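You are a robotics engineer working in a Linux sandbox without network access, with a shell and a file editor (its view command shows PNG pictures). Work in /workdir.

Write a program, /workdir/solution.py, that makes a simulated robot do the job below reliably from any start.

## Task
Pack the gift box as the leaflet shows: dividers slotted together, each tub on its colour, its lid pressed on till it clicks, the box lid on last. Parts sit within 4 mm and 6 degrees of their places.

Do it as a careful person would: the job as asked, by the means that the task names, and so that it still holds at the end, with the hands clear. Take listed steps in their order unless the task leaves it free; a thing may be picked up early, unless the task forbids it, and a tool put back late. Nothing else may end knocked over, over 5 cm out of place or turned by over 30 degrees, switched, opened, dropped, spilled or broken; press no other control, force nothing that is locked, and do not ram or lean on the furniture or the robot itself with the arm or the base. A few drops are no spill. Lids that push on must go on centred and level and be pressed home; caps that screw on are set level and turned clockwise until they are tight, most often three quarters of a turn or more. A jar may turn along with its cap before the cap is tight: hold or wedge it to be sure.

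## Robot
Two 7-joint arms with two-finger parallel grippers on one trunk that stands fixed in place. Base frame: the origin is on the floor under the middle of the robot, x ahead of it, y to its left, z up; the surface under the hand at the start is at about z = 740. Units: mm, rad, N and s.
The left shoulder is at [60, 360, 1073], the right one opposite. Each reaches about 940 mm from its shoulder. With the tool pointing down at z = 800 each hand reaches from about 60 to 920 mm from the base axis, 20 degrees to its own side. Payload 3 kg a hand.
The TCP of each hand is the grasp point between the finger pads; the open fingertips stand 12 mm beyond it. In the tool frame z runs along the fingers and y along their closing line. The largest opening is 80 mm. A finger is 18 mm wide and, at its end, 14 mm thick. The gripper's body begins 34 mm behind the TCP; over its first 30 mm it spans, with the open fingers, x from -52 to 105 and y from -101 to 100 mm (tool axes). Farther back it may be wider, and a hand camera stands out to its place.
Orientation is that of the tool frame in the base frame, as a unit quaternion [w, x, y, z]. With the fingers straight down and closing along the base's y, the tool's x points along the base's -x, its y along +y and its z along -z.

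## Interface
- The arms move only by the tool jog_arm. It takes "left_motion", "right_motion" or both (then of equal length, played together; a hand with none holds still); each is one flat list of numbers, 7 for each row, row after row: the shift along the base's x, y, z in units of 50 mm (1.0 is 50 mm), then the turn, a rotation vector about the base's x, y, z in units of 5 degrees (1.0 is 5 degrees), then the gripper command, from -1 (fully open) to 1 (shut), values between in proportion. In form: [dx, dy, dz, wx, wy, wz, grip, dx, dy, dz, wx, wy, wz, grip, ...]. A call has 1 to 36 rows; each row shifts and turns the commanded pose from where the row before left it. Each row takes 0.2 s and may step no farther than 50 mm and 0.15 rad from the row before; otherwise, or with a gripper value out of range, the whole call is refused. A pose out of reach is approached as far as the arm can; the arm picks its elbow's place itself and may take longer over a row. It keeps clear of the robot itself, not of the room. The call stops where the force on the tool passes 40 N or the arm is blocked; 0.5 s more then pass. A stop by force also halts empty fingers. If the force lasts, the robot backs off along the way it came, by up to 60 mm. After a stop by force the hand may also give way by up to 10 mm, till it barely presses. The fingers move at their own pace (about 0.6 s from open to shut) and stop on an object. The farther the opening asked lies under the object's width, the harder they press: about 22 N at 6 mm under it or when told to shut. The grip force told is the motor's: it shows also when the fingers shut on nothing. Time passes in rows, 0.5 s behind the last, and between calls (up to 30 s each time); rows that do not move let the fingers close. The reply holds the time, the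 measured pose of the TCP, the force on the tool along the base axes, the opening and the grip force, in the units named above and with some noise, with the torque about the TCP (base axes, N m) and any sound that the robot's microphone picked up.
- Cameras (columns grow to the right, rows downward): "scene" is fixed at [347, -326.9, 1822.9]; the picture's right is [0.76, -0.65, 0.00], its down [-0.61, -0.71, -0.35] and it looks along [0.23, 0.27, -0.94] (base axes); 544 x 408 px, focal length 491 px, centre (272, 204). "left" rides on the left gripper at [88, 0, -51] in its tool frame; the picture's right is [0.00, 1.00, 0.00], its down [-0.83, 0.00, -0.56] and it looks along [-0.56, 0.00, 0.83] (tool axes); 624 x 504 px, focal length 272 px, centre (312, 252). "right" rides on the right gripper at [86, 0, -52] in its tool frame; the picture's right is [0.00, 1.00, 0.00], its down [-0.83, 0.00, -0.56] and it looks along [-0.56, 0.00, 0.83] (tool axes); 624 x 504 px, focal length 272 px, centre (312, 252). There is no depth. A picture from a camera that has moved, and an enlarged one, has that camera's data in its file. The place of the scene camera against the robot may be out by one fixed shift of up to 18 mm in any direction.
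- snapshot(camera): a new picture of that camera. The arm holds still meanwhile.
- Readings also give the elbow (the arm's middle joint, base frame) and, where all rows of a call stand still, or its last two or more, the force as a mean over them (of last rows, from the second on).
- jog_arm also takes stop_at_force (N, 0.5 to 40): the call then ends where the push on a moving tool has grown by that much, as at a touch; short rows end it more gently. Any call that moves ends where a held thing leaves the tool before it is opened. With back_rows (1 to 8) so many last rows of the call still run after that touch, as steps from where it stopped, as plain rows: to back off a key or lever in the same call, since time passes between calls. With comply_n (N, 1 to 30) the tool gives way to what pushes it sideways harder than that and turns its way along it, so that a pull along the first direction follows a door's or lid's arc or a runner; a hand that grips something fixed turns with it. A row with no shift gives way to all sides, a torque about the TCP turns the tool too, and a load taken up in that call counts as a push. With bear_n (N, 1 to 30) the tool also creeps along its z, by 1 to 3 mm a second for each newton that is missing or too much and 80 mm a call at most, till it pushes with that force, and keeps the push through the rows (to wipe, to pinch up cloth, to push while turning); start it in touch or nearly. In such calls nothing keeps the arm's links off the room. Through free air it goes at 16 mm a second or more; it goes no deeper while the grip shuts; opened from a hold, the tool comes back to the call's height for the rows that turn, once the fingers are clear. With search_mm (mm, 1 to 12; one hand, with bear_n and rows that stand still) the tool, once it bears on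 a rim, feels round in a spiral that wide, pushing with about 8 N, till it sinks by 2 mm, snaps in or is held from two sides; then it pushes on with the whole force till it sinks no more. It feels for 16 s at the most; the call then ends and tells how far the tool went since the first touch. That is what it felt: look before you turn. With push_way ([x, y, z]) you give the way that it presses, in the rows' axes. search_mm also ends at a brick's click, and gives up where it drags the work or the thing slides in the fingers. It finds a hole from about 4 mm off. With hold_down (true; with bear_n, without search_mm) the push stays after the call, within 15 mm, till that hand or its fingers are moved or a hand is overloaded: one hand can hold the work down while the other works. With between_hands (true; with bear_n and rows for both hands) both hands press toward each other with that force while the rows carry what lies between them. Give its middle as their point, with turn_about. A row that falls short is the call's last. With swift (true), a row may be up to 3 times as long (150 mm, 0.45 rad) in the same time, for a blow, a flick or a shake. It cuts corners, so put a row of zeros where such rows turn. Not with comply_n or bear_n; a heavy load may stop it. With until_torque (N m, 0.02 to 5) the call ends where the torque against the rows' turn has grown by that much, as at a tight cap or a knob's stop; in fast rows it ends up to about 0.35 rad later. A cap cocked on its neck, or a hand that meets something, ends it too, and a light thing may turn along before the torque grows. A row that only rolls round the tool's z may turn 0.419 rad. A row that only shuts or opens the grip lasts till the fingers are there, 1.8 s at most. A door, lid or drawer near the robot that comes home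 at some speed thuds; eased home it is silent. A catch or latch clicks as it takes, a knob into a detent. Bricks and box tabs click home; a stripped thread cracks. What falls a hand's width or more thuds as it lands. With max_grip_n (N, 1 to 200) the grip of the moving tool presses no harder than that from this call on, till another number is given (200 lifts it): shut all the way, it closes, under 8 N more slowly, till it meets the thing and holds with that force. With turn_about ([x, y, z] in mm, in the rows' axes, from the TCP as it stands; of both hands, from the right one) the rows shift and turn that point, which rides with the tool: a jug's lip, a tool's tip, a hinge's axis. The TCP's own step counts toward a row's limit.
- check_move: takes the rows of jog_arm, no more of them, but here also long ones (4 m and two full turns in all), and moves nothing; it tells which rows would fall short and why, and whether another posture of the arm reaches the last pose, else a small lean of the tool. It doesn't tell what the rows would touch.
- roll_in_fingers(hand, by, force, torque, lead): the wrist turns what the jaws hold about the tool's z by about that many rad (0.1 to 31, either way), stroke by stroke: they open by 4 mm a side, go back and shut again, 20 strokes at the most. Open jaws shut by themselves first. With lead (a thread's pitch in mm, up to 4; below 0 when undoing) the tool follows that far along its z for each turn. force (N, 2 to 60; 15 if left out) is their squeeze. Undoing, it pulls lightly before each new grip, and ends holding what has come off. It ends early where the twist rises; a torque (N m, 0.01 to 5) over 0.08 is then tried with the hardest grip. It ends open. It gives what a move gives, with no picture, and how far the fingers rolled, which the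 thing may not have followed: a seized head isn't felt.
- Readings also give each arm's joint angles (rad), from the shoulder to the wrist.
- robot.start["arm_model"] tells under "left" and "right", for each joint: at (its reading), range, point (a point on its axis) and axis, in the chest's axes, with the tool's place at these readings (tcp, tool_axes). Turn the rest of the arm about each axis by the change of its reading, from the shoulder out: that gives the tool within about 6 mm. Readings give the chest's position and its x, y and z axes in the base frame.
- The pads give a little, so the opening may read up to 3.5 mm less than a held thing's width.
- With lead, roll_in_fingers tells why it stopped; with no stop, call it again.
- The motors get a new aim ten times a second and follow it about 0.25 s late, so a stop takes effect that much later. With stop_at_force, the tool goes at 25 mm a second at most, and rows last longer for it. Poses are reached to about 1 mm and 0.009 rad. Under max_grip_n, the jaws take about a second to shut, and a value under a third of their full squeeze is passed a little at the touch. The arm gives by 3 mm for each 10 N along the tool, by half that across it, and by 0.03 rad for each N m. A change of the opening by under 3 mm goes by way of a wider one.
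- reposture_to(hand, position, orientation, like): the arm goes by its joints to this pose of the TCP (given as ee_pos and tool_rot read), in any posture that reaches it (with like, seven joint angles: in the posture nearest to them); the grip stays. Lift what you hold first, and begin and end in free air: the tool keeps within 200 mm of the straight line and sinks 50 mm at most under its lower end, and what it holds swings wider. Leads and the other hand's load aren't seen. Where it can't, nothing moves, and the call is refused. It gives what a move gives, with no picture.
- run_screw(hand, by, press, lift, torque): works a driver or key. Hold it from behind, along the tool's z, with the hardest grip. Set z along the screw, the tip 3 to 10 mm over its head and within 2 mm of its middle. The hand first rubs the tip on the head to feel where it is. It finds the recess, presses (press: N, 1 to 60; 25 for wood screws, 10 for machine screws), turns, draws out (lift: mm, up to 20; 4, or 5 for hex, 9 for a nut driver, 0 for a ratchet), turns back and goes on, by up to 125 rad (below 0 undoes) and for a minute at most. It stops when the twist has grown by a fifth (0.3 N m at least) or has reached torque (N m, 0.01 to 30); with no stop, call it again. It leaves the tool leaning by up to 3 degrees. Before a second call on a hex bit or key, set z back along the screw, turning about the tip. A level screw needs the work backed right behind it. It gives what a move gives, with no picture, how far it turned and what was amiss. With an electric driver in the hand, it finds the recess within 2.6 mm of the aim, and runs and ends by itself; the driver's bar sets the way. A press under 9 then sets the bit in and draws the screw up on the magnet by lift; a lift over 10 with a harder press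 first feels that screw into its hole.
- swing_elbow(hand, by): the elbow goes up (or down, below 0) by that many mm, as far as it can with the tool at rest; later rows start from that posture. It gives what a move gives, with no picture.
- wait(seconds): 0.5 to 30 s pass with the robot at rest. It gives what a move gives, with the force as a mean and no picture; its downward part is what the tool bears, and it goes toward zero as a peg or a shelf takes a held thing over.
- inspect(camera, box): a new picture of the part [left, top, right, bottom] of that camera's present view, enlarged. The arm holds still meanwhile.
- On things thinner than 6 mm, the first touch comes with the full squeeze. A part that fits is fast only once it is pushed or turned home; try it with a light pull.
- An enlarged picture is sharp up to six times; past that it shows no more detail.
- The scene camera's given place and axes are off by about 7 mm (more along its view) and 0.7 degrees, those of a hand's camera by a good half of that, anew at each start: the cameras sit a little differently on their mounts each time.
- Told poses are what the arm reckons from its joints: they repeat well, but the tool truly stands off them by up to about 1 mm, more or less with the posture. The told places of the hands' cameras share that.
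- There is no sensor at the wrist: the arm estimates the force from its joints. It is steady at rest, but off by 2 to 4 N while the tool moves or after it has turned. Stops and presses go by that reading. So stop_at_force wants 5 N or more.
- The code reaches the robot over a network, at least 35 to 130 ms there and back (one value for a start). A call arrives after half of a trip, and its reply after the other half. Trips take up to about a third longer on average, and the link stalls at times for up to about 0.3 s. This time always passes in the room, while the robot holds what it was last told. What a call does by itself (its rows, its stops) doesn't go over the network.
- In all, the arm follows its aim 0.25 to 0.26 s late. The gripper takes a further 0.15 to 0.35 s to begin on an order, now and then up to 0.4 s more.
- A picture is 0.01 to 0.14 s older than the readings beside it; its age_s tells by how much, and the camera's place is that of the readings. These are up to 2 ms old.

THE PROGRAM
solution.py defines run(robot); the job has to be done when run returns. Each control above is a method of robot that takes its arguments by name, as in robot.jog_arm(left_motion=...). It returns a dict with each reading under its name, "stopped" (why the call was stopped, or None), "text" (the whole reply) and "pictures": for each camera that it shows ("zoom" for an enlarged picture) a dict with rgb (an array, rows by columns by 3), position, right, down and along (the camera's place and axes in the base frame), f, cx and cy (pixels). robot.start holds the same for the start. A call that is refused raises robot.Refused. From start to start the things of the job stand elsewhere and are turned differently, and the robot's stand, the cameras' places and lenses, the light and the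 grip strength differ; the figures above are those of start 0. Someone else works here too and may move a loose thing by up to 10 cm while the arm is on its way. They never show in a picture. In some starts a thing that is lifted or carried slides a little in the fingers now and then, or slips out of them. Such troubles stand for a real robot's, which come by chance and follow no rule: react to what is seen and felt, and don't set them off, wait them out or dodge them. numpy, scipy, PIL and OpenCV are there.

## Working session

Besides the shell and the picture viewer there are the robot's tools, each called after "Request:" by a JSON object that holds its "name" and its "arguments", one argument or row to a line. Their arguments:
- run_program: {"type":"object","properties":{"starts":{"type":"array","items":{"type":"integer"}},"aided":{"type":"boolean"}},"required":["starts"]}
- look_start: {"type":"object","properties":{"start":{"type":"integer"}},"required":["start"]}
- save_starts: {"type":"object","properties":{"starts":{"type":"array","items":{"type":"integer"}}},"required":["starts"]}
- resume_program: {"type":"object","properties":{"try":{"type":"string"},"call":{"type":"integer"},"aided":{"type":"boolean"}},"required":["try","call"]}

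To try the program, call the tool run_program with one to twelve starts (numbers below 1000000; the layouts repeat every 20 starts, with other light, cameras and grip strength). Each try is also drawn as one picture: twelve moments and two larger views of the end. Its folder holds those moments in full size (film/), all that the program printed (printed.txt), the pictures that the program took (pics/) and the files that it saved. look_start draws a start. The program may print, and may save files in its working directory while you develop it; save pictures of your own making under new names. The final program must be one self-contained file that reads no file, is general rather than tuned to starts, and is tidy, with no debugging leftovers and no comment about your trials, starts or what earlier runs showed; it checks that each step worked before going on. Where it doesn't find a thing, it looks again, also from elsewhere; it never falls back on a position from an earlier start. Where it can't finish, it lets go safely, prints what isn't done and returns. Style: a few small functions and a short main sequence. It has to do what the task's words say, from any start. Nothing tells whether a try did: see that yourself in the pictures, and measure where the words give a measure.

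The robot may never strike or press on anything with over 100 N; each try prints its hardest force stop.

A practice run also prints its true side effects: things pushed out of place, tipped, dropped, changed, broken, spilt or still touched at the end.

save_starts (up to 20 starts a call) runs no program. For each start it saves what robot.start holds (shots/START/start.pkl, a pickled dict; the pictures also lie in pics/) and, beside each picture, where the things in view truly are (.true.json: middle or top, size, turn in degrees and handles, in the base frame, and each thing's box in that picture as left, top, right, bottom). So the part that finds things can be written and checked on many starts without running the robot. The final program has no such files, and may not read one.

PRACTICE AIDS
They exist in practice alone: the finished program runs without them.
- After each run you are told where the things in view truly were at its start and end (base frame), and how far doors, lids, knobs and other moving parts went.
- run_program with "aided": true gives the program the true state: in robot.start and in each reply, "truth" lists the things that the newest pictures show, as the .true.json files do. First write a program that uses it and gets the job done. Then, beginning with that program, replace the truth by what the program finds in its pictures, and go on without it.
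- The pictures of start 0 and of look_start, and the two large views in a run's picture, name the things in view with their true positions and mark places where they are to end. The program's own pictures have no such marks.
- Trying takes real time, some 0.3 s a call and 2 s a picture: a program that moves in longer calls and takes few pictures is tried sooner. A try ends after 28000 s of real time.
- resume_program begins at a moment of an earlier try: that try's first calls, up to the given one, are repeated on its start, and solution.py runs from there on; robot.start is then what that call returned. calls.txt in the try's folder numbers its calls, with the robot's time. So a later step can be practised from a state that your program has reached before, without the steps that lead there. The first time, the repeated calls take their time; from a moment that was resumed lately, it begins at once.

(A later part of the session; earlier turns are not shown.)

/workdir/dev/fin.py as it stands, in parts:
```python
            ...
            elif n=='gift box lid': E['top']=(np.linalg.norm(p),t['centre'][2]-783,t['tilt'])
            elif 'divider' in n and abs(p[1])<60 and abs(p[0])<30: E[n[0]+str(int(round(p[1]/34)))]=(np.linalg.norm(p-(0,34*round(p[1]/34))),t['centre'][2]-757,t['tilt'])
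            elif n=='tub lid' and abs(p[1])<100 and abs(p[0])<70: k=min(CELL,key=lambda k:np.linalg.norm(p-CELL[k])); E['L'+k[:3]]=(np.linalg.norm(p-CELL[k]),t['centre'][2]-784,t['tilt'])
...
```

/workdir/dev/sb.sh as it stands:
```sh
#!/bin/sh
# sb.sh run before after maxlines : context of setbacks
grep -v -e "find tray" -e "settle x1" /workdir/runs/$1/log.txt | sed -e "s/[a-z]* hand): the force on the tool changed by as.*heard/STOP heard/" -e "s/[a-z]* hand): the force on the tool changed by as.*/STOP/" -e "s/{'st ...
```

Request:
{"name": "run_program", "arguments": {
  "starts": [5,52,53,54,55,56,57,58,59,60,61,62],
  "aided": true
}}

```text
start 5: the program ran to its end; ended at 753 s after 403 calls; force stops 0; side effects: none; picture: runs/035_start5/film.png
truly, at the start (base frame, mm): gift box middle [628.0, -20.0, 755.0], turned -90.0 degrees; long divider middle [759.0, 267.0, 761.0], turned -86.0 degrees; short divider middle [725.0, 264.0, 761.0], turned -86.0 degrees; short divider middle [691.0, 262.0, 761.0], turned -86.0 degrees; cashew tub middle [523.0, 250.0, 765.0], turned -90.0 degrees; almond tub middle [507.0, 330.0, 765.0], turned 137.0 degrees; pistachio tub middle [610.0, 402.0, 761.0], turned 165.0 degrees; raisin tub middle [490.0, 71.0, 761.0], turned 104.0 degrees; date tub middle [603.0, 250.0, 765.0], turned -10.0 degrees; walnut tub middle [493.0, 417.0, 761.0], turned -168.0 degrees; gift box lid middle [750.0, -303.0, 767.0], turned -89.0 degrees; tub lid middle [603.0, -214.0, 750.0], turned 90.0 degrees; tub lid middle [603.0, -290.0, 750.0], turned 90.0 degrees; tub lid middle [603.0, -366.0, 750.0], turned 90.0 degrees; tub lid middle [523.0, -214.0, 750.0], turned 90.0 degrees; tub lid middle [523.0, -290.0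, 750.0], turned 90.0 degrees
truly, at the end (base frame, mm): gift box middle [629.0, -19.0, 755.0], turned -90.0 degrees; gift box lid middle [628.0, -19.0, 783.0], turned -89.0 degrees; lid tray middle [563.0, -290.0, 746.0], turned -90.0 degrees; tub tray middle [563.0, 250.0, 746.0], turned -90.0 degrees; card holder middle [726.0, 265.0, 748.0], turned -87.0 degrees
Setback: the fingers missed the tub lid
Setback: the right hand was stopped: stopped in row 1 (right hand): the held thing left the tool; the commanded pose is now the measured one
The gift box is packed.

start 52: the program ran to its end; ended at 686 s after 360 calls; force stops 0; side effects: none; picture: runs/035_start52/film.png
truly, at the start (base frame, mm): gift box middle [528.0, -20.0, 755.0], turned -90.0 degrees; long divider middle [659.0, 286.0, 761.0], turned -91.0 degrees; short divider middle [625.0, 287.0, 761.0], turned -91.0 degrees; short divider middle [591.0, 287.0, 761.0], turned -91.0 degrees; cashew tub middle [399.0, 233.0, 765.0], turned -87.0 degrees; almond tub middle [388.0, 54.0, 761.0], turned -63.0 degrees; pistachio tub middle [486.0, 319.0, 765.0], turned 67.0 degrees; raisin tub middle [385.0, -41.0, 761.0], turned -162.0 degrees; date tub middle [479.0, 238.0, 765.0], turned -7.0 degrees; walnut tub middle [530.0, 487.0, 761.0], turned 140.0 degrees; gift box lid middle [685.0, -305.0, 767.0], turned -78.0 degrees; tub lid middle [512.0, -210.0, 750.0], turned 90.0 degrees; tub lid middle [512.0, -286.0, 750.0], turned 90.0 degrees; tub lid middle [509.0, -379.0, 750.0], turned 77.0 degrees; tub lid middle [432.0, -210.0, 750.0], turned 90.0 degrees; tub lid middle [432.0, -286.0, 750.0], turned 90.0 degrees
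truly, at the end (base frame, mm): gift box middle [528.0, -20.0, 755.0], turned -90.0 degrees; gift box lid middle [528.0, -20.0, 783.0], turned -90.0 degrees; card holder middle [625.0, 287.0, 748.0], turned -91.0 degrees; lid tray middle [472.0, -286.0, 746.0], turned -90.0 degrees; tub tray middle [439.0, 236.0, 746.0], turned -87.0 degrees; gift box leaflet middle [799.0, 60.0, 873.0], turned -90.0 degrees
The gift box is packed.

start 53: the program ran to its end; ended at 687 s after 361 calls; force stops 0; side effects: none; picture: runs/035_start53/film.png
truly, at the start (base frame, mm): gift box middle [578.0, -70.0, 755.0], turned -90.0 degrees; long divider middle [717.0, 200.0, 761.0], turned -90.0 degrees; short divider middle [683.0, 200.0, 761.0], turned -90.0 degrees; short divider middle [649.0, 200.0, 761.0], turned -90.0 degrees; cashew tub middle [490.0, 194.0, 765.0], turned -90.0 degrees; almond tub middle [437.0, -149.0, 761.0], turned 53.0 degrees; pistachio tub middle [574.0, 223.0, 765.0], turned 26.0 degrees; raisin tub middle [491.0, 118.0, 765.0], turned -30.0 degrees; date tub middle [458.0, -8.0, 761.0], turned 87.0 degrees; walnut tub middle [490.0, 368.0, 761.0], turned 116.0 degrees; gift box lid middle [708.0, -367.0, 767.0], turned -92.0 degrees; tub lid middle [555.0, -261.0, 750.0], turned 92.0 degrees; tub lid middle [557.0, -337.0, 750.0], turned 92.0 degrees; tub lid middle [560.0, -413.0, 750.0], turned 92.0 degrees; tub lid middle [475.0, -264.0, 750.0], turned 92.0 degrees; tub lid middle [477.0, -340.0, 750.0], turned 92.0 degrees
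truly, at the end (base frame, mm): gift box middle [579.0, -71.0, 755.0], turned -90.0 degrees; gift box lid middle [579.0, -70.0, 783.0], turned -90.0 degrees; card holder middle [683.0, 200.0, 748.0], turned -90.0 degrees; tub tray middle [530.0, 195.0, 746.0], turned -90.0 degrees; lid tray middle [517.0, -338.0, 746.0], turned -88.0 degrees
Setback: the date tub is not where it was
The gift box is packed.

start 54: the program ran to its end; ended at 739 s after 380 calls; force stops 0; side effects: none; picture: runs/035_start54/film.png
truly, at the start (base frame, mm): gift box middle [528.0, -20.0, 755.0], turned -90.0 degrees; long divider middle [667.0, 250.0, 761.0], turned -90.0 degrees; short divider middle [633.0, 250.0, 761.0], turned -90.0 degrees; short divider middle [599.0, 250.0, 761.0], turned -90.0 degrees; cashew tub middle [474.0, 216.0, 765.0], turned -160.0 degrees; almond tub middle [439.0, 324.0, 765.0], turned 8.0 degrees; pistachio tub middle [563.0, 409.0, 761.0], turned -28.0 degrees; raisin tub middle [389.0, 81.0, 761.0], turned 39.0 degrees; date tub middle [388.0, -65.0, 761.0], turned -123.0 degrees; walnut tub middle [471.0, 409.0, 761.0], turned 97.0 degrees; gift box lid middle [665.0, -316.0, 767.0], turned -89.0 degrees; tub lid middle [512.0, -211.0, 750.0], turned 90.0 degrees; tub lid middle [512.0, -287.0, 750.0], turned 90.0 degrees; tub lid middle [513.0, -363.0, 750.0], turned 90.0 degrees; tub lid middle [432.0, -211.0, 750.0], turned 90.0 degrees; tub lid middle [432.0, -287.0, 750.0], turned 90.0 degrees
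truly, at the end (base frame, mm): gift box middle [528.0, -21.0, 755.0], turned -90.0 degrees; gift box lid middle [529.0, -22.0, 783.0], turned -90.0 degrees; card holder middle [633.0, 250.0, 748.0], turned -90.0 degrees; lid tray middle [472.0, -287.0, 746.0], turned -90.0 degrees; tub tray middle [450.0, 250.0, 746.0], turned -90.0 degrees
Setback: the left hand was stopped: stopped in row 9 (left hand): the held thing left the tool; the commanded pose is now the measured one
The gift box is packed.

start 55: the program ran to its end; ended at 638 s after 347 calls; force stops 0; side effects: none; picture: runs/035_start55/film.png
truly, at the start (base frame, mm): gift box middle [528.0, -70.0, 755.0], turned -90.0 degrees; long divider middle [660.0, 213.0, 761.0], turned -83.0 degrees; short divider middle [627.0, 209.0, 761.0], turned -83.0 degrees; short divider middle [593.0, 205.0, 761.0], turned -83.0 degrees; cashew tub middle [407.0, 285.0, 765.0], turned -96.0 degrees; almond tub middle [391.0, -89.0, 761.0], turned 74.0 degrees; pistachio tub middle [514.0, 397.0, 761.0], turned -79.0 degrees; raisin tub middle [422.0, 204.0, 765.0], turned 169.0 degrees; date tub middle [398.0, -3.0, 761.0], turned 3.0 degrees; walnut tub middle [494.0, 253.0, 765.0], turned -96.0 degrees; gift box lid middle [650.0, -357.0, 767.0], turned -87.0 degrees; tub lid middle [503.0, -264.0, 750.0], turned 90.0 degrees; tub lid middle [503.0, -340.0, 750.0], turned 90.0 degrees; tub lid middle [503.0, -416.0, 750.0], turned 90.0 degrees; tub lid middle [423.0, -264.0, 750.0], turned 90.0 degrees; tub lid middle [423.0, -340.0, 750.0], turned 90.0 degrees
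truly, at the end (base frame, mm): gift box middle [530.0, -70.0, 755.0], turned -90.0 degrees; gift box lid middle [529.0, -70.0, 783.0], turned -90.0 degrees; card holder middle [627.0, 209.0, 748.0], turned -83.0 degrees; lid tray middle [463.0, -340.0, 746.0], turned -90.0 degrees; tub tray middle [460.0, 200.0, 746.0], turned -91.0 degrees
The gift box is packed.

start 56: the program ran to its end; ended at 659 s after 351 calls; force stops 0; side effects: none; picture: runs/035_start56/film.png
truly, at the start (base frame, mm): gift box middle [511.0, -88.0, 755.0], turned -85.0 degrees; long divider middle [657.0, 207.0, 761.0], turned -86.0 degrees; short divider middle [623.0, 205.0, 761.0], turned -86.0 degrees; short divider middle [589.0, 203.0, 761.0], turned -86.0 degrees; cashew tub middle [370.0, -42.0, 761.0], turned -141.0 degrees; almond tub middle [488.0, 363.0, 761.0], turned -84.0 degrees; pistachio tub middle [493.0, 265.0, 765.0], turned -51.0 degrees; raisin tub middle [392.0, 122.0, 765.0], turned 175.0 degrees; date tub middle [483.0, 117.0, 765.0], turned -44.0 degrees; walnut tub middle [413.0, 267.0, 765.0], turned 9.0 degrees; gift box lid middle [658.0, -340.0, 767.0], turned -90.0 degrees; tub lid middle [503.0, -264.0, 750.0], turned 90.0 degrees; tub lid middle [503.0, -340.0, 750.0], turned 90.0 degrees; tub lid middle [503.0, -416.0, 750.0], turned 90.0 degrees; tub lid middle [423.0, -264.0, 750.0], turned 90.0 degrees; tub lid middle [423.0, -340.0, 750.0], turned 90.0 degrees
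truly, at the end (base frame, mm): gift box middle [510.0, -89.0, 755.0], turned -84.0 degrees; gift box lid middle [510.0, -88.0, 783.0], turned -84.0 degrees; card holder middle [624.0, 205.0, 748.0], turned -87.0 degrees; tub tray middle [451.0, 190.0, 746.0], turned -92.0 degrees; lid tray middle [463.0, -340.0, 746.0], turned -90.0 degrees
The gift box is packed.

start 57: the program ran to its end; ended at 666 s after 349 calls; force stops 0; side effects: none; picture: runs/035_start57/film.png
truly, at the start (base frame, mm): gift box middle [564.0, -14.0, 755.0], turned -85.0 degrees; long divider middle [709.0, 261.0, 761.0], turned -88.0 degrees; short divider middle [675.0, 260.0, 761.0], turned -88.0 degrees; short divider middle [641.0, 259.0, 761.0], turned -88.0 degrees; cashew tub middle [467.0, 218.0, 765.0], turned 82.0 degrees; almond tub middle [563.0, 195.0, 765.0], turned 87.0 degrees; pistachio tub middle [561.0, 266.0, 765.0], turned -1.0 degrees; raisin tub middle [422.0, 51.0, 761.0], turned 8.0 degrees; date tub middle [509.0, 414.0, 761.0], turned 77.0 degrees; walnut tub middle [475.0, 304.0, 765.0], turned 124.0 degrees; gift box lid middle [721.0, -328.0, 767.0], turned -95.0 degrees; tub lid middle [566.0, -211.0, 750.0], turned 89.0 degrees; tub lid middle [564.0, -287.0, 750.0], turned 89.0 degrees; tub lid middle [563.0, -363.0, 750.0], turned 89.0 degrees; tub lid middle [486.0, -210.0, 750.0], turned 89.0 degrees; tub lid middle [484.0, -286.0, 750.0], turned 89.0 degrees
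truly, at the end (base frame, mm): gift box middle [565.0, -14.0, 755.0], turned -85.0 degrees; gift box lid middle [566.0, -14.0, 783.0], turned -85.0 degrees; card holder middle [675.0, 260.0, 748.0], turned -88.0 degrees; lid tray middle [524.0, -286.0, 746.0], turned -91.0 degrees; tub tray middle [513.0, 250.0, 746.0], turned -90.0 degrees
The gift box is packed.

start 58: the program ran to its end; ended at 665 s after 347 calls; force stops 0; side effects: none; picture: runs/035_start58/film.png
truly, at the start (base frame, mm): gift box middle [628.0, -70.0, 755.0], turned -90.0 degrees; long divider middle [768.0, 206.0, 761.0], turned -85.0 degrees; short divider middle [734.0, 203.0, 761.0], turned -85.0 degrees; short divider middle [700.0, 201.0, 761.0], turned -85.0 degrees; cashew tub middle [496.0, 220.0, 765.0], turned 128.0 degrees; almond tub middle [489.0, -25.0, 761.0], turned -127.0 degrees; pistachio tub middle [598.0, 201.0, 765.0], turned -44.0 degrees; raisin tub middle [514.0, 110.0, 765.0], turned -27.0 degrees; date tub middle [587.0, 361.0, 761.0], turned -59.0 degrees; walnut tub middle [499.0, 358.0, 761.0], turned -163.0 degrees; gift box lid middle [763.0, -385.0, 767.0], turned -84.0 degrees; tub lid middle [603.0, -264.0, 750.0], turned 90.0 degrees; tub lid middle [603.0, -340.0, 750.0], turned 90.0 degrees; tub lid middle [603.0, -416.0, 750.0], turned 90.0 degrees; tub lid middle [523.0, -264.0, 750.0], turned 90.0 degrees; tub lid middle [530.0, -351.0, 750.0], turned -74.0 degrees
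truly, at the end (base frame, mm): gift box middle [629.0, -71.0, 755.0], turned -90.0 degrees; gift box lid middle [629.0, -71.0, 783.0], turned -90.0 degrees; lid tray middle [563.0, -340.0, 746.0], turned -90.0 degrees; tub tray middle [550.0, 188.0, 746.0], turned -87.0 degrees; card holder middle [734.0, 203.0, 748.0], turned -85.0 degrees
The gift box is packed.

start 59: the program ran to its end; ended at 716 s after 378 calls; force stops 0; side effects: none; picture: runs/035_start59/film.png
truly, at the start (base frame, mm): gift box middle [606.0, 38.0, 755.0], turned -95.0 degrees; long divider middle [763.0, 335.0, 761.0], turned -85.0 degrees; short divider middle [729.0, 332.0, 761.0], turned -85.0 degrees; short divider middle [696.0, 329.0, 761.0], turned -85.0 degrees; cashew tub middle [446.0, 160.0, 761.0], turned 35.0 degrees; almond tub middle [579.0, 210.0, 765.0], turned 122.0 degrees; pistachio tub middle [624.0, 451.0, 761.0], turned -102.0 degrees; raisin tub middle [461.0, 48.0, 761.0], turned -175.0 degrees; date tub middle [621.0, 307.0, 765.0], turned 157.0 degrees; walnut tub middle [503.0, 465.0, 761.0], turned 70.0 degrees; gift box lid middle [764.0, -257.0, 767.0], turned -80.0 degrees; tub lid middle [603.0, -164.0, 750.0], turned 90.0 degrees; tub lid middle [603.0, -240.0, 750.0], turned 90.0 degrees; tub lid middle [603.0, -316.0, 750.0], turned 90.0 degrees; tub lid middle [523.0, -164.0, 750.0], turned 90.0 degrees; tub lid middle [523.0, -240.0, 750.0], turned 90.0 degrees
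truly, at the end (base frame, mm): gift box middle [607.0, 37.0, 755.0], turned -95.0 degrees; gift box lid middle [607.0, 37.0, 783.0], turned -95.0 degrees; lid tray middle [563.0, -240.0, 746.0], turned -90.0 degrees; tub tray middle [563.0, 300.0, 746.0], turned -90.0 degrees; card holder middle [729.0, 332.0, 748.0], turned -85.0 degrees
Setback: the left hand was stopped: stopped in row 6 (left hand): the held thing left the tool; the commanded pose is now the measured one
The gift box is packed.

start 60: the program ran to its end; ended at 746 s after 387 calls; force stops 0; side effects: none; picture: runs/035_start60/film.png
truly, at the start (base frame, mm): gift box middle [578.0, -20.0, 755.0], turned -90.0 degrees; long divider middle [714.0, 265.0, 761.0], turned -84.0 degrees; short divider middle [680.0, 262.0, 761.0], turned -84.0 degrees; short divider middle [646.0, 259.0, 761.0], turned -84.0 degrees; cashew tub middle [466.0, 260.0, 765.0], turned -85.0 degrees; almond tub middle [437.0, -82.0, 761.0], turned 24.0 degrees; pistachio tub middle [539.0, 343.0, 765.0], turned -45.0 degrees; raisin tub middle [541.0, 172.0, 765.0], turned -76.0 degrees; date tub middle [454.0, 338.0, 765.0], turned -99.0 degrees; walnut tub middle [433.0, 25.0, 761.0], turned 58.0 degrees; gift box lid middle [728.0, -320.0, 767.0], turned -100.0 degrees; tub lid middle [553.0, -203.0, 750.0], turned 68.0 degrees; tub lid middle [557.0, -289.0, 750.0], turned 95.0 degrees; tub lid middle [563.0, -365.0, 750.0], turned 95.0 degrees; tub lid middle [456.0, -209.0, 750.0], turned -99.0 degrees; tub lid middle [477.0, -295.0, 750.0], turned 95.0 degrees
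truly, at the end (base frame, mm): gift box middle [578.0, -20.0, 755.0], turned -90.0 degrees; gift box lid middle [578.0, -21.0, 783.0], turned -90.0 degrees; card holder middle [680.0, 262.0, 748.0], turned -84.0 degrees; tub tray middle [506.0, 263.0, 746.0], turned -85.0 degrees; lid tray middle [517.0, -292.0, 746.0], turned -85.0 degrees
Setback: the fingers missed the tub lid
The gift box is packed.

start 61: the program ran to its end; ended at 765 s after 385 calls; force stops 0; side effects: none; picture: runs/035_start61/film.png
truly, at the start (base frame, mm): gift box middle [557.0, -15.0, 755.0], turned -84.0 degrees; long divider middle [713.0, 262.0, 761.0], turned -89.0 degrees; short divider middle [679.0, 261.0, 761.0], turned -89.0 degrees; short divider middle [645.0, 261.0, 761.0], turned -89.0 degrees; cashew tub middle [473.0, 250.0, 765.0], turned -90.0 degrees; almond tub middle [422.0, 5.0, 761.0], turned -49.0 degrees; pistachio tub middle [553.0, 326.0, 765.0], turned -50.0 degrees; raisin tub middle [500.0, 165.0, 765.0], turned 176.0 degrees; date tub middle [553.0, 250.0, 765.0], turned -10.0 degrees; walnut tub middle [451.0, 401.0, 761.0], turned -73.0 degrees; gift box lid middle [705.0, -320.0, 767.0], turned -90.0 degrees; tub lid middle [552.0, -213.0, 750.0], turned 90.0 degrees; tub lid middle [552.0, -289.0, 750.0], turned 90.0 degrees; tub lid middle [552.0, -365.0, 750.0], turned 90.0 degrees; tub lid middle [472.0, -214.0, 750.0], turned 90.0 degrees; tub lid middle [472.0, -290.0, 750.0], turned 90.0 degrees
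truly, at the end (base frame, mm): gift box middle [557.0, -15.0, 755.0], turned -84.0 degrees; gift box lid middle [558.0, -15.0, 783.0], turned -85.0 degrees; card holder middle [680.0, 261.0, 748.0], turned -90.0 degrees; lid tray middle [512.0, -290.0, 746.0], turned -90.0 degrees; tub tray middle [513.0, 250.0, 746.0], turned -90.0 degrees
Setback: the left hand was stopped: stopped in row 6 (left hand): the held thing left the tool; the commanded pose is now the measured one
The gift box is packed.

start 62: the program ran to its end; ended at 676 s after 363 calls; force stops 0; side effects: none; picture: runs/035_start62/film.png
truly, at the start (base frame, mm): gift box middle [618.0, -12.0, 755.0], turned -91.0 degrees; long divider middle [767.0, 250.0, 761.0], turned -90.0 degrees; short divider middle [733.0, 250.0, 761.0], turned -90.0 degrees; short divider middle [699.0, 250.0, 761.0], turned -90.0 degrees; cashew tub middle [491.0, -42.0, 761.0], turned 114.0 degrees; almond tub middle [538.0, 457.0, 761.0], turned 131.0 degrees; pistachio tub middle [544.0, 158.0, 765.0], turned 11.0 degrees; raisin tub middle [509.0, 239.0, 765.0], turned -163.0 degrees; date tub middle [500.0, 82.0, 761.0], turned -86.0 degrees; walnut tub middle [561.0, 334.0, 765.0], turned -24.0 degrees; gift box lid middle [772.0, -325.0, 767.0], turned -101.0 degrees; tub lid middle [599.0, -214.0, 750.0], turned 91.0 degrees; tub lid middle [600.0, -290.0, 750.0], turned 91.0 degrees; tub lid middle [601.0, -366.0, 750.0], turned 91.0 degrees; tub lid middle [519.0, -216.0, 750.0], turned 91.0 degrees; tub lid middle [520.0, -292.0, 750.0], turned 91.0 degrees
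truly, at the end (base frame, mm): gift box middle [619.0, -13.0, 755.0], turned -91.0 degrees; gift box lid middle [620.0, -13.0, 783.0], turned -91.0 degrees; lid tray middle [560.0, -291.0, 746.0], turned -89.0 degrees; tub tray middle [563.0, 250.0, 746.0], turned -90.0 degrees; card holder middle [732.0, 250.0, 748.0], turned -90.0 degrees
The gift box is packed.
```

```bash
cd /workdir; sed -i "s/elif 'divider' in n and abs/elif 'divider' in n and t['centre'][2]<775 and abs/" dev/fin.py; python dev/fin.py 032 035; python dev/stat.py 035 | grep -e SLIDE -e as_held -e confirm -e "^fitted" | cut -c1-160; sh dev/sb.sh 035_start5 4 3 40
```

```text
032_start0 16 worst [2.2 0.  0. ] cash
032_start12 15 worst [2.2 0.  0. ] pist
032_start15 15 worst [1.4 0.  0. ] pist
032_start18 15 worst [2.2 0.  0. ] waln
032_start3 16 worst [2. 0. 0.] cash
032_start7 15 worst [2. 0. 0.] top
035_start5 15 worst [1.4 0.  0. ] almo pack_divider:2
035_start52 15 worst [1.4 0.  0. ] date
035_start53 15 worst [2. 0. 0.] cash
035_start54 15 worst [2. 0. 0.] almo
035_start55 16 worst [2.2 0.  0. ] cash
035_start56 15 worst [1.4 0.  0. ] pist
035_start57 16 worst [2.1 0.  0. ] date
035_start58 15 worst [1.4 0.  0. ] pist
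035_start59 16 worst [2. 0. 0.] pist
035_start60 15 worst [1.4 0.  0. ] pist
035_start61 15 worst [3.3 0.  0. ] waln
035_start62 15 worst [1.6 0.  0. ] cash pack_divider:3
SLIDE 035_start5 56 short divider [-2.5  0.2 -9.4] tilt 8.6 m 0.73
SLIDE 035_start59 33 long divider [ -3.5   0.  -19.3] tilt 9.8 m 0.68
SLIDE 035_start60 32 long divider [-2.2  0.2 -7.3] tilt 4.8 m 0.74
SLIDE 035_start61 119 walnut tub [ 1.2 -0.  -3.8] tilt 0.5 m 0.70
SLIDE 035_start61 232 raisin tub [ 1.1 -0.1 -3.5] tilt 1.2 m 0.77
SLIDE 035_start62 32 long divider [-2.1 -0.  -5.2] tilt 4.2 m 0.78
SLIDE 035_start62 55 short divider [-0.1  0.  -4.2] tilt 2.6 m 0.75
SLIDE 035_start62 62 short divider [-0.1  0.2 -3.6] tilt 2.3 m 0.74
SLIDE 035_start62 69 short divider [ 0.1  0.3 -3.6] tilt 3.1 m 0.71
SLIDE 035_start62 350 box lid [-0.1  0.8 -6.6] tilt 0.4 m 0.78
as_held box lid        n= 12 m 0.66/0.73 tilt [0.5 0.8] mvxy [0.5 1.4 1.7] mvz [-6.6 -0.8  0. ] exy [0.6 0.9 1.5] ez [-1.2 -0.6 -0.1]
as_held long divider   n= 12 m 0.50/0.71 tilt [1.1 9.8] mvxy [1.2 2.2 3.5] mvz [-19.3  -1.6   0.8] exy [0.7 1.1 1.2] ez [-1.8 -1.1  0.7]
as_held short divider  n= 27 m 0.65/0.74 tilt [1.  8.6] mvxy [0.6 1.9 2.7] mvz [-9.4 -1.3  1.7] exy [0.8 1.3 1.5] ez [-1.6 -0.3  1.2]
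as_held tub            n= 72 m 0.52/0.70 tilt [0.4 1.2] mvxy [0.4 1.  1.5] mvz [-3.8  0.1  1.1] exy [0.7 1.4 1.9] ez [-0.9 -0.1  1.3]
as_held tub lid        n= 72 m 0.69/0.78 tilt [1.  1.7] mvxy [0.6 1.2 1.6] mvz [-0.5  1.   1.9] exy [0.5 0.9 1.2] ez [-0.3  0.6  1.5]
confirm box lid        n= 12 m 0.67/0.71 tilt [0.2 0.4] mvxy [0.7 1.  1.2] mvz [-0.6  0.2  0.7] exy [0.7 1.1 1.8] ez [-1.2 -0.5 -0.1]
confirm long divider   n= 12 m 0.55/0.69 tilt [0.2 0.4] mvxy [0.4 0.5 0.6] mvz [-1.1  0.   0.4] exy [0.8 0.9 1. ] ez [-1.3 -0.3  0.7]
confirm short divider  n= 24 m 0.49/0.69 tilt [0.3 0.7] mvxy [0.2 0.5 0.5] mvz [-1.1 -0.1  1. ] exy [0.8 1.5 1.8] ez [-1.4 -0.2  1.3]
confirm tub            n= 72 m 0.64/0.80 tilt [0.3 1.5] mvxy [0.7 1.1 2.1] mvz [-0.4  0.2  1.1] exy [0.7 1.3 1.6] ez [-0.8 -0.1  0.8]
confirm tub lid        n= 72 m 0.77/0.89 tilt [0.8 1.1] mvxy [0.9 2.  2.4] mvz [-0.2  0.6  1.3] exy [0.6 0.9 1.7] ez [-0.2  0.5  1.2]
fitted  box            n=382 m 0.49/0.75 tilt [0. 0.] mvxy [0.3 1.1 2.3] mvz [-0.5 -0.   0.4] exy [0.6 1.3 2.3] ez [-0.8 -0.2  0.5]
 pick box lid [750.3 -303. 740.6] yaw 1 lean 0.0
 #357 t=651.4 right [750.2, -302.7, 792.6] F [-2.0, -0.5, -1.7] w 39.9 f8} 
 #358 t=653.0 right [750.2, -302.7, 792.6] F [-1.6, -1.4, -1.5] w 21.6 {'max_grip_n': 200} 
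 #360 t=655.6 right [749.7, -302.9, 866.8] F [-1.8, -0.6, -1.3] w 0.0 jog_arm ght hand): the held thing left the tool; the comma
!! SETBACK the right hand was stopped: stopped in row 1 (right hand): the held thing left the tool; the commanded pose is now the measured one
 #361 t=656.8 right [749.6, -302.9, 866.9] F [-1.3, 0.2, -1.7] w 0.0 {'max_grip_n': 200} 
 #364 t=665.7 left [518.4, 150.6, 1060.3] F [-1.5, 0.6, 0.4] w 80.0 reposture_to 
 #365 S'left'}
```

```bash
cd /workdir && cat dev/build.sh && sh dev/build.sh final && wc -l solution.py && sed -n 1,330p solution.py
```

```text
#!/bin/sh
cd /workdir
cat src/*.py > solution.py
[ "$1" = final ] || cat dev/wrap.py >> solution.py
python -c "import ast;ast.parse(open('/workdir/solution.py').read())"
1163 solution.py
"""Packs the gift box: dividers, tubs, tub lids and the box lid, in the leaflet's order.

Every part is found in the hand cameras' pictures by fitting its outline.  A pose is a 4x4
matrix in the base frame; lengths are in mm and angles in degrees.
"""
from contextlib import suppress
from copy import copy
from dataclasses import dataclass, replace
from itertools import product

import cv2
import numpy as np
from numpy.linalg import inv, norm
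from scipy.ndimage import binary_erosion, gaussian_filter1d
from scipy.optimize import least_squares, linear_sum_assignment
from scipy.spatial.transform import Rotation

# ---------------------------------------------------------------- poses

TABLE = 740.0


def shift(x=0.0, y=0.0, z=0.0):
    pose = np.eye(4)
    pose[:3, 3] = x, y, z
    return pose


def turn(x=0.0, y=0.0, z=0.0):
    pose = np.eye(4)
    pose[:3, :3] = Rotation.from_rotvec([x, y, z], degrees=True).as_matrix()
    return pose


def step(six):
    return shift(*six[:3]) @ turn(*six[3:])


def apply(pose, points):
    return np.asarray(points, float) @ pose[:3, :3].T + pose[:3, 3]


def where(pose):
    return pose[:3, 3]


def heading(pose):
    return np.degrees(np.arctan2(pose[1, 0], pose[0, 0]))


def tilt(pose):
    return np.degrees(np.arccos(np.clip(pose[2, 2], -1, 1)))


def angle(a, b):
    """The turn between two poses."""
    return np.degrees(Rotation.from_matrix(a[:3, :3].T @ b[:3, :3]).magnitude())


def gap(a, b):
    """Level distance between two poses."""
    return norm(where(a)[:2] - where(b)[:2])


def tool_at(point, yaw=0.0, pitch=0.0):
    """Fingers down; the camera looks towards yaw, more steeply the greater the pitch."""
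    return shift(*point) @ turn(z=yaw) @ turn(y=180 + pitch)


# ---------------------------------------------------------------- the parts

# Colours are (log red/green, log green/blue), which shade hardly changes.
WOOD, RED, GOLD, STEEL = (0.22, 0.32), (0.90, 0.0), (0.24, 0.68), (0.0, 0.0)
TUB_COLOURS = {"pistachio": (-0.41, 0.50), "walnut": (-0.27, -0.28), "almond": (0.60, 0.36),
               "date": (0.26, -0.47), "cashew": (0.06, 0.14), "raisin": (0.18, 0.90)}
DARKER, LIGHTER = -1, 1     # in place of a colour: compared with what is round it
FLOOR = 4.0                 # height of the box floor, and of the trays' floors
CELLS = [(x, y) for y in (-68.0, 0.0, 68.0) for x in (34.0, -34.0)]


def ring(radius, z, x=0.0, y=0.0):
    angles = np.linspace(0, 2 * np.pi, 48, endpoint=False)
    return np.c_[x + radius * np.cos(angles), y + radius * np.sin(angles), np.full(48, z)]


def block(x, y, z):
    return np.array([(a, b, c) for a in x for b in y for c in z], float)


@dataclass(frozen=True, eq=False)
class Shape:
    """A thing as convex pieces (corner points, colour); its origin is under its middle."""
    name: str
    pieces: tuple
    rounding: float = 0.0   # radius of its corners, seen from above
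    slots: tuple = ()       # the middles of a divider's slots, as (x, z)

    @property
    def points(self):
        return np.vstack([corners for corners, _ in self.pieces])

    @property
    def size(self):
        """Half its length, half its width, and its height."""
        return self.points.max(0)

    @property
    def colour(self):
        return self.pieces[0][1]

    @property
    def middle(self):
        return shift(z=self.size[2] / 2)

    @property
    def flip(self):
        return self.middle @ turn(x=180) @ inv(self.middle)

    def seen_from(self, frame):
        return replace(self, pieces=tuple((apply(inv(frame), corners), colour) for corners, colour in self.pieces))

    def body(self):
        return replace(self, pieces=tuple(piece for piece in self.pieces if np.ptp(piece[0][:, 2]) > 0))

    def face(self):
        """The flat pieces that mark its top."""
        return replace(self, pieces=tuple(piece for piece in self.pieces if np.ptp(piece[0][:, 2]) == 0))

    def top_edge(self):
        """What shows of a divider against the box's floor, which has its colour."""
        return replace(self, pieces=((self.points[self.points[:, 2] > 0], LIGHTER),))


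def tub_shape(name):
    body = np.vstack([ring(26, 0.5), ring(26.1, 33.5), ring(23.6, 41.8)])
    return Shape(name + " tub", ((body, TUB_COLOURS[name]), (ring(22.1, 41.8), DARKER)), 26)


def divider_shape(name, length, *slots):
    return Shape(name + " divider", ((block((-length / 2, length / 2), (-1, 1), (0, 26)), GOLD),), slots=slots)


BOX = Shape("box", ((block((-71, 71), (-105, 105), (FLOOR, 30)), RED),))
BOX_LID = Shape("box lid", ((block((-75.4, 75.4), (-109.3, 109.3), (0, 37.5)), RED),
                            (block((-75.4, 75.4), (-7, 7), (37.5,)), GOLD)))
BOW = Shape("bow", ((block((-16, 16), (-38, 38), (38, 55)), GOLD),))
DIVIDERS = LONG, SHORT = divider_shape("long", 202, (-34, 20), (34, 20)), divider_shape("short", 134, (0, 6))
TUBS = {name: tub_shape(name) for name in TUB_COLOURS}
LID = Shape("tub lid", ((ring(21, 10.2), STEEL),
                        (np.vstack([ring(27.1, 0), ring(27.1, 10.3), ring(26.4, 11)]), GOLD)), 27)
PAD = np.vstack([block((-9.5, 9.5), (40.6, 49), (-5,)), block((9.5,), (40.6, 49), (9,)), [(-9.5, 40.6, 11), (-5, 40.6, 13)]])
PADS = Shape("open fingers' pads", ((PAD, DARKER), (PAD * [1, -1, 1], DARKER)))
TABLE_TOP = Shape("table", ((block((-2000, 2000), (-2000, 2000), (0,)), WOOD),))
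TRAY = Shape("tray", ((np.vstack([ring(14, z, x, y) for x in (-73.5, 73.5) for y in (-108.5, 108.5)
                                  for z in (2, 13)]), STEEL),), 14)


# ---------------------------------------------------------------- seeing

OUTLINE_POINTS = 120


def chroma(rgb):
    logs = np.log(rgb + 6.0)
    return np.stack([logs[..., 0] - logs[..., 1], logs[..., 1] - logs[..., 2]], -1)


def colour_cast(rgb):
    """How far the camera's colours are off, judged by the wooden table."""
    colours, wood = chroma(cv2.blur(rgb.astype(np.float32), (5, 5)))[::4, ::4].reshape(-1, 2), WOOD
    for width in (0.2, 0.12, 0.12):
        wood = np.median(colours[norm(colours - wood, axis=1) < width], axis=0)
    return np.nan_to_num(wood - WOOD)


def hand_pieces(opening):
    """The fingers and the hand's body as convex pieces in the tool frame."""
    pieces = [block((-30, 30), (-101, 101), (-60, -35))]
    for side in (-1, 1):
        pad, back, knee, root = side * (opening / 2 + np.array([0, 15, 20, 37]))
        pieces.append(block((-9, 9), (pad, back), (-8, 12)))
        pieces.append(np.vstack([block((-10, 10), (pad, back), (-4,)), block((-16, 16), (knee, root), (-45,))]))
    return pieces


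class View:
    """A picture with its camera's pose and a mask of what is in plain view."""

    def __init__(self, picture, mount, cast=0.0):
        self.told = shift(*picture["position"])
        axes = np.c_[picture["right"], picture["down"], picture["along"]]
        self.told[:3, :3] = Rotation.from_matrix(axes).as_matrix()
        self.camera = self.told @ mount
        self.f, self.centre = picture["f"], np.array([picture["cx"], picture["cy"]]) - 0.5
        self.rgb = cv2.GaussianBlur(picture["rgb"].astype(np.float32), (0, 0), 0.7)
        self.cast = cast
        self.clear = np.ones(self.rgb.shape[:2], np.float32)

    def project(self, points):
        local = (points - where(self.camera)) @ self.camera[:3, :3]
        return self.centre + self.f * local[..., :2] / np.maximum(local[..., 2:], 1.0)

    def without(self, blocks):
        """The same view, less what these convex blocks hide."""
        view = copy(self)
        view.clear = self.clear.copy()
        for corners in blocks:
            if np.max((corners - where(self.camera)) @ self.camera[:3, 2]) > 1:
                hull = cv2.convexHull(np.clip(self.project(corners), -30000, 30000).astype(np.int32))
                cv2.fillConvexPoly(view.clear, hull, 0.0)
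        return view

    def unshaded(self):
        """The same view in even brightness, free of the glints and shadows on bare steel."""
        view = copy(self)
        view.rgb = 120 * (self.rgb + 6) / (self.rgb + 6).mean(2, keepdims=True) - 6
        return view

    def read(self, pixels):
        """Colours at a 2-D array of pixels, and whether each is in plain view."""
        pixels = pixels.astype(np.float32)
        rgb = cv2.remap(self.rgb, pixels, None, cv2.INTER_LINEAR, borderMode=cv2.BORDER_REPLICATE)
        return rgb, cv2.remap(self.clear, pixels, None, cv2.INTER_NEAREST) > 0

    def colours(self, points):
        rgb, seen = self.read(self.project(points))
        return chroma(rgb) - self.cast, seen

    def scale(self, pose):
        """Pixels to a millimetre at this pose."""
        return self.f / max((where(pose) - where(self.camera)) @ self.camera[:3, 2], 20.0)


def outline(view, pose, corners):
    """Points on a convex piece's outline (its own frame), with the outward normals in the picture."""
    pixels = view.project(apply(pose, corners))
    first = cv2.convexHull(pixels.astype(np.float32), returnPoints=False)[:, 0]
    second = np.roll(first, -1)
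    along = pixels[second] - pixels[first]
    length = norm(along, axis=1)
    counts = np.maximum(1, np.round(OUTLINE_POINTS * length ** 0.6 / np.sum(length ** 0.6))).astype(int)
    side = np.repeat(np.arange(len(first)), counts)
    share = np.concatenate([(np.arange(n) + 0.5) / n for n in counts])[:, None]
    normals = np.c_[along[:, 1], -along[:, 0]] / np.maximum(length, 1e-6)[:, None]
    return corners[first][side] * (1 - share) + corners[second][side] * share, normals[side]


def edges(view, pose, piece, reach):
    """Looks up to reach pixels across a piece's outline for the edge where its colour ends."""
    points, normals = outline(view, pose, piece[0])
    offsets = np.arange(-reach - 4, reach + 4.1, 0.5)
    pixels = view.project(apply(pose, points))[:, None] + offsets[:, None] * normals[:, None]
    rgb, seen = view.read(pixels)
    if piece[1] in (DARKER, LIGHTER):
        brightness = np.log(gaussian_filter1d(rgb.mean(2), 1.0, axis=1) + 10)
        rise = 10 * piece[1] * (brightness[:, 5:-7] - brightness[:, 7:-5])
    else:
        unlike = gaussian_filter1d(norm(chroma(rgb) - view.cast - piece[1], axis=2), 1.5, axis=1)
        rise = (unlike[:, 12:] - unlike[:, :-12]) / (0.25 + unlike[:, :-12])
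    slope = norm(gaussian_filter1d(rgb, 1.2, axis=1, order=1), axis=2)[:, 6:-6]
    slope /= 20 + gaussian_filter1d(rgb.mean(2), 6, axis=1)[:, 6:-6]
    strength = slope * np.clip(rise + 0.1, 0, 1)
    best = 1 + np.argmax((strength * np.exp(-0.7 * (offsets[6:-6] / reach) ** 2))[:, 1:-1], axis=1)
    rows = np.arange(len(best))
    before, peak, after = (strength[rows, best + i] for i in (-1, 0, 1))
    nudge = np.clip((after - before) / np.maximum(2 * peak - before - after, 1e-6) / 4, -0.25, 0.25)
    found = pixels[rows, best + 6] + nudge[:, None] * normals
    weight = np.clip(peak / 0.02, 0, 1) * (peak >= np.maximum(before, after))
    visible = seen[rows, best + 2] & seen[rows, best + 10]
    return points[visible], normals[visible], found[visible], weight[visible]


def fit(views, shape, pose, freedom, doubt=8.0):
    """Refines a pose, good to doubt mm, by the shape's edges in these views.

    freedom: how far it may be off along and about its own axes.  Returns the pose and its
    match, the share of the outline that lies on edges."""
    start, six, freedom = pose, np.zeros(6), np.maximum(freedom, 1e-4)
    scale = max(view.scale(pose) for view in views)
    for reach in np.geomspace(max(doubt * scale, 3), 3, 6).round():
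        measured = [(view, *edges(view, pose, piece, reach)) for view in views for piece in shape.pieces]
        weight = np.concatenate([m[4] for m in measured])
        if len(weight) < 12:
            return start, 0.0

        def misses(six):
            moved = start @ step(six)
            return np.concatenate([np.sum((view.project(apply(moved, points)) - found) * normals, 1)
                                   for view, points, normals, found, _ in measured])

        slopes = np.stack([(misses(six + d) - misses(six)) / 0.01 for d in 0.01 * np.eye(6)], 1) * freedom
        for softness in (reach / 2, reach / 3, reach / 4):
            miss = misses(six)
            trust = weight / (1 + (miss / softness) ** 2) ** 2 / softness ** 2 / 4
            six -= freedom * np.linalg.solve(slopes.T * trust @ slopes + np.eye(6),
                                             slopes.T * trust @ miss + six / freedom)
        pose = start @ step(six)
    expected = max(len(weight), 0.4 * OUTLINE_POINTS * len(measured))
    return pose, float(np.sum(weight * (np.abs(misses(six)) < 1.0 + 0.3 * scale)) / expected)


def best_of(fits):
    return max(fits, key=lambda pose_and_match: pose_and_match[1])


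def refit(views, shape, pose, freedom, doubt=5.0, turns=(turn(),)):
    """Like fit, but a poor match gives way to a clearly better one begun from around the pose."""
    first = fit(views, shape, pose, freedom, doubt)
    if first[1] > 0.6:
        return first
    offsets = product(*[(-0.8 * far, 0, 0.8 * far) if far > 2.5 else (0,) for far in freedom[:3]])
    best = best_of(fit(views, shape, pose @ shift(*offset) @ turned, freedom, doubt)
                   for offset, turned in product(offsets, turns))
    return best if best[1] > first[1] + 0.12 else first


def stencil(shape, yaw, cell):
    """The edges of the shape's top, seen from above, as complex numbers of twice their direction."""
    half = int(norm(shape.size[:2]) / cell) + 4
    marks = np.zeros((2 * half + 1,) * 2, np.complex64)
    for corners, _ in shape.pieces:
        top = apply(turn(z=yaw), corners[corners[:, 2] > corners[:, 2].max() - 0.5]) / cell + half
        top = cv2.convexHull(top[:, :2].astype(np.float32))[:, 0]
        for a, b in zip(top, np.roll(top, -1, 0)):
            along = complex(*(b - a))
            places = np.linspace(a, b, int(2 * abs(along)) + 1, endpoint=False).round().astype(int)
            np.add.at(marks, tuple(places.T), -along ** 2 / abs(along) / len(places))
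    return marks / np.abs(marks).sum()
```

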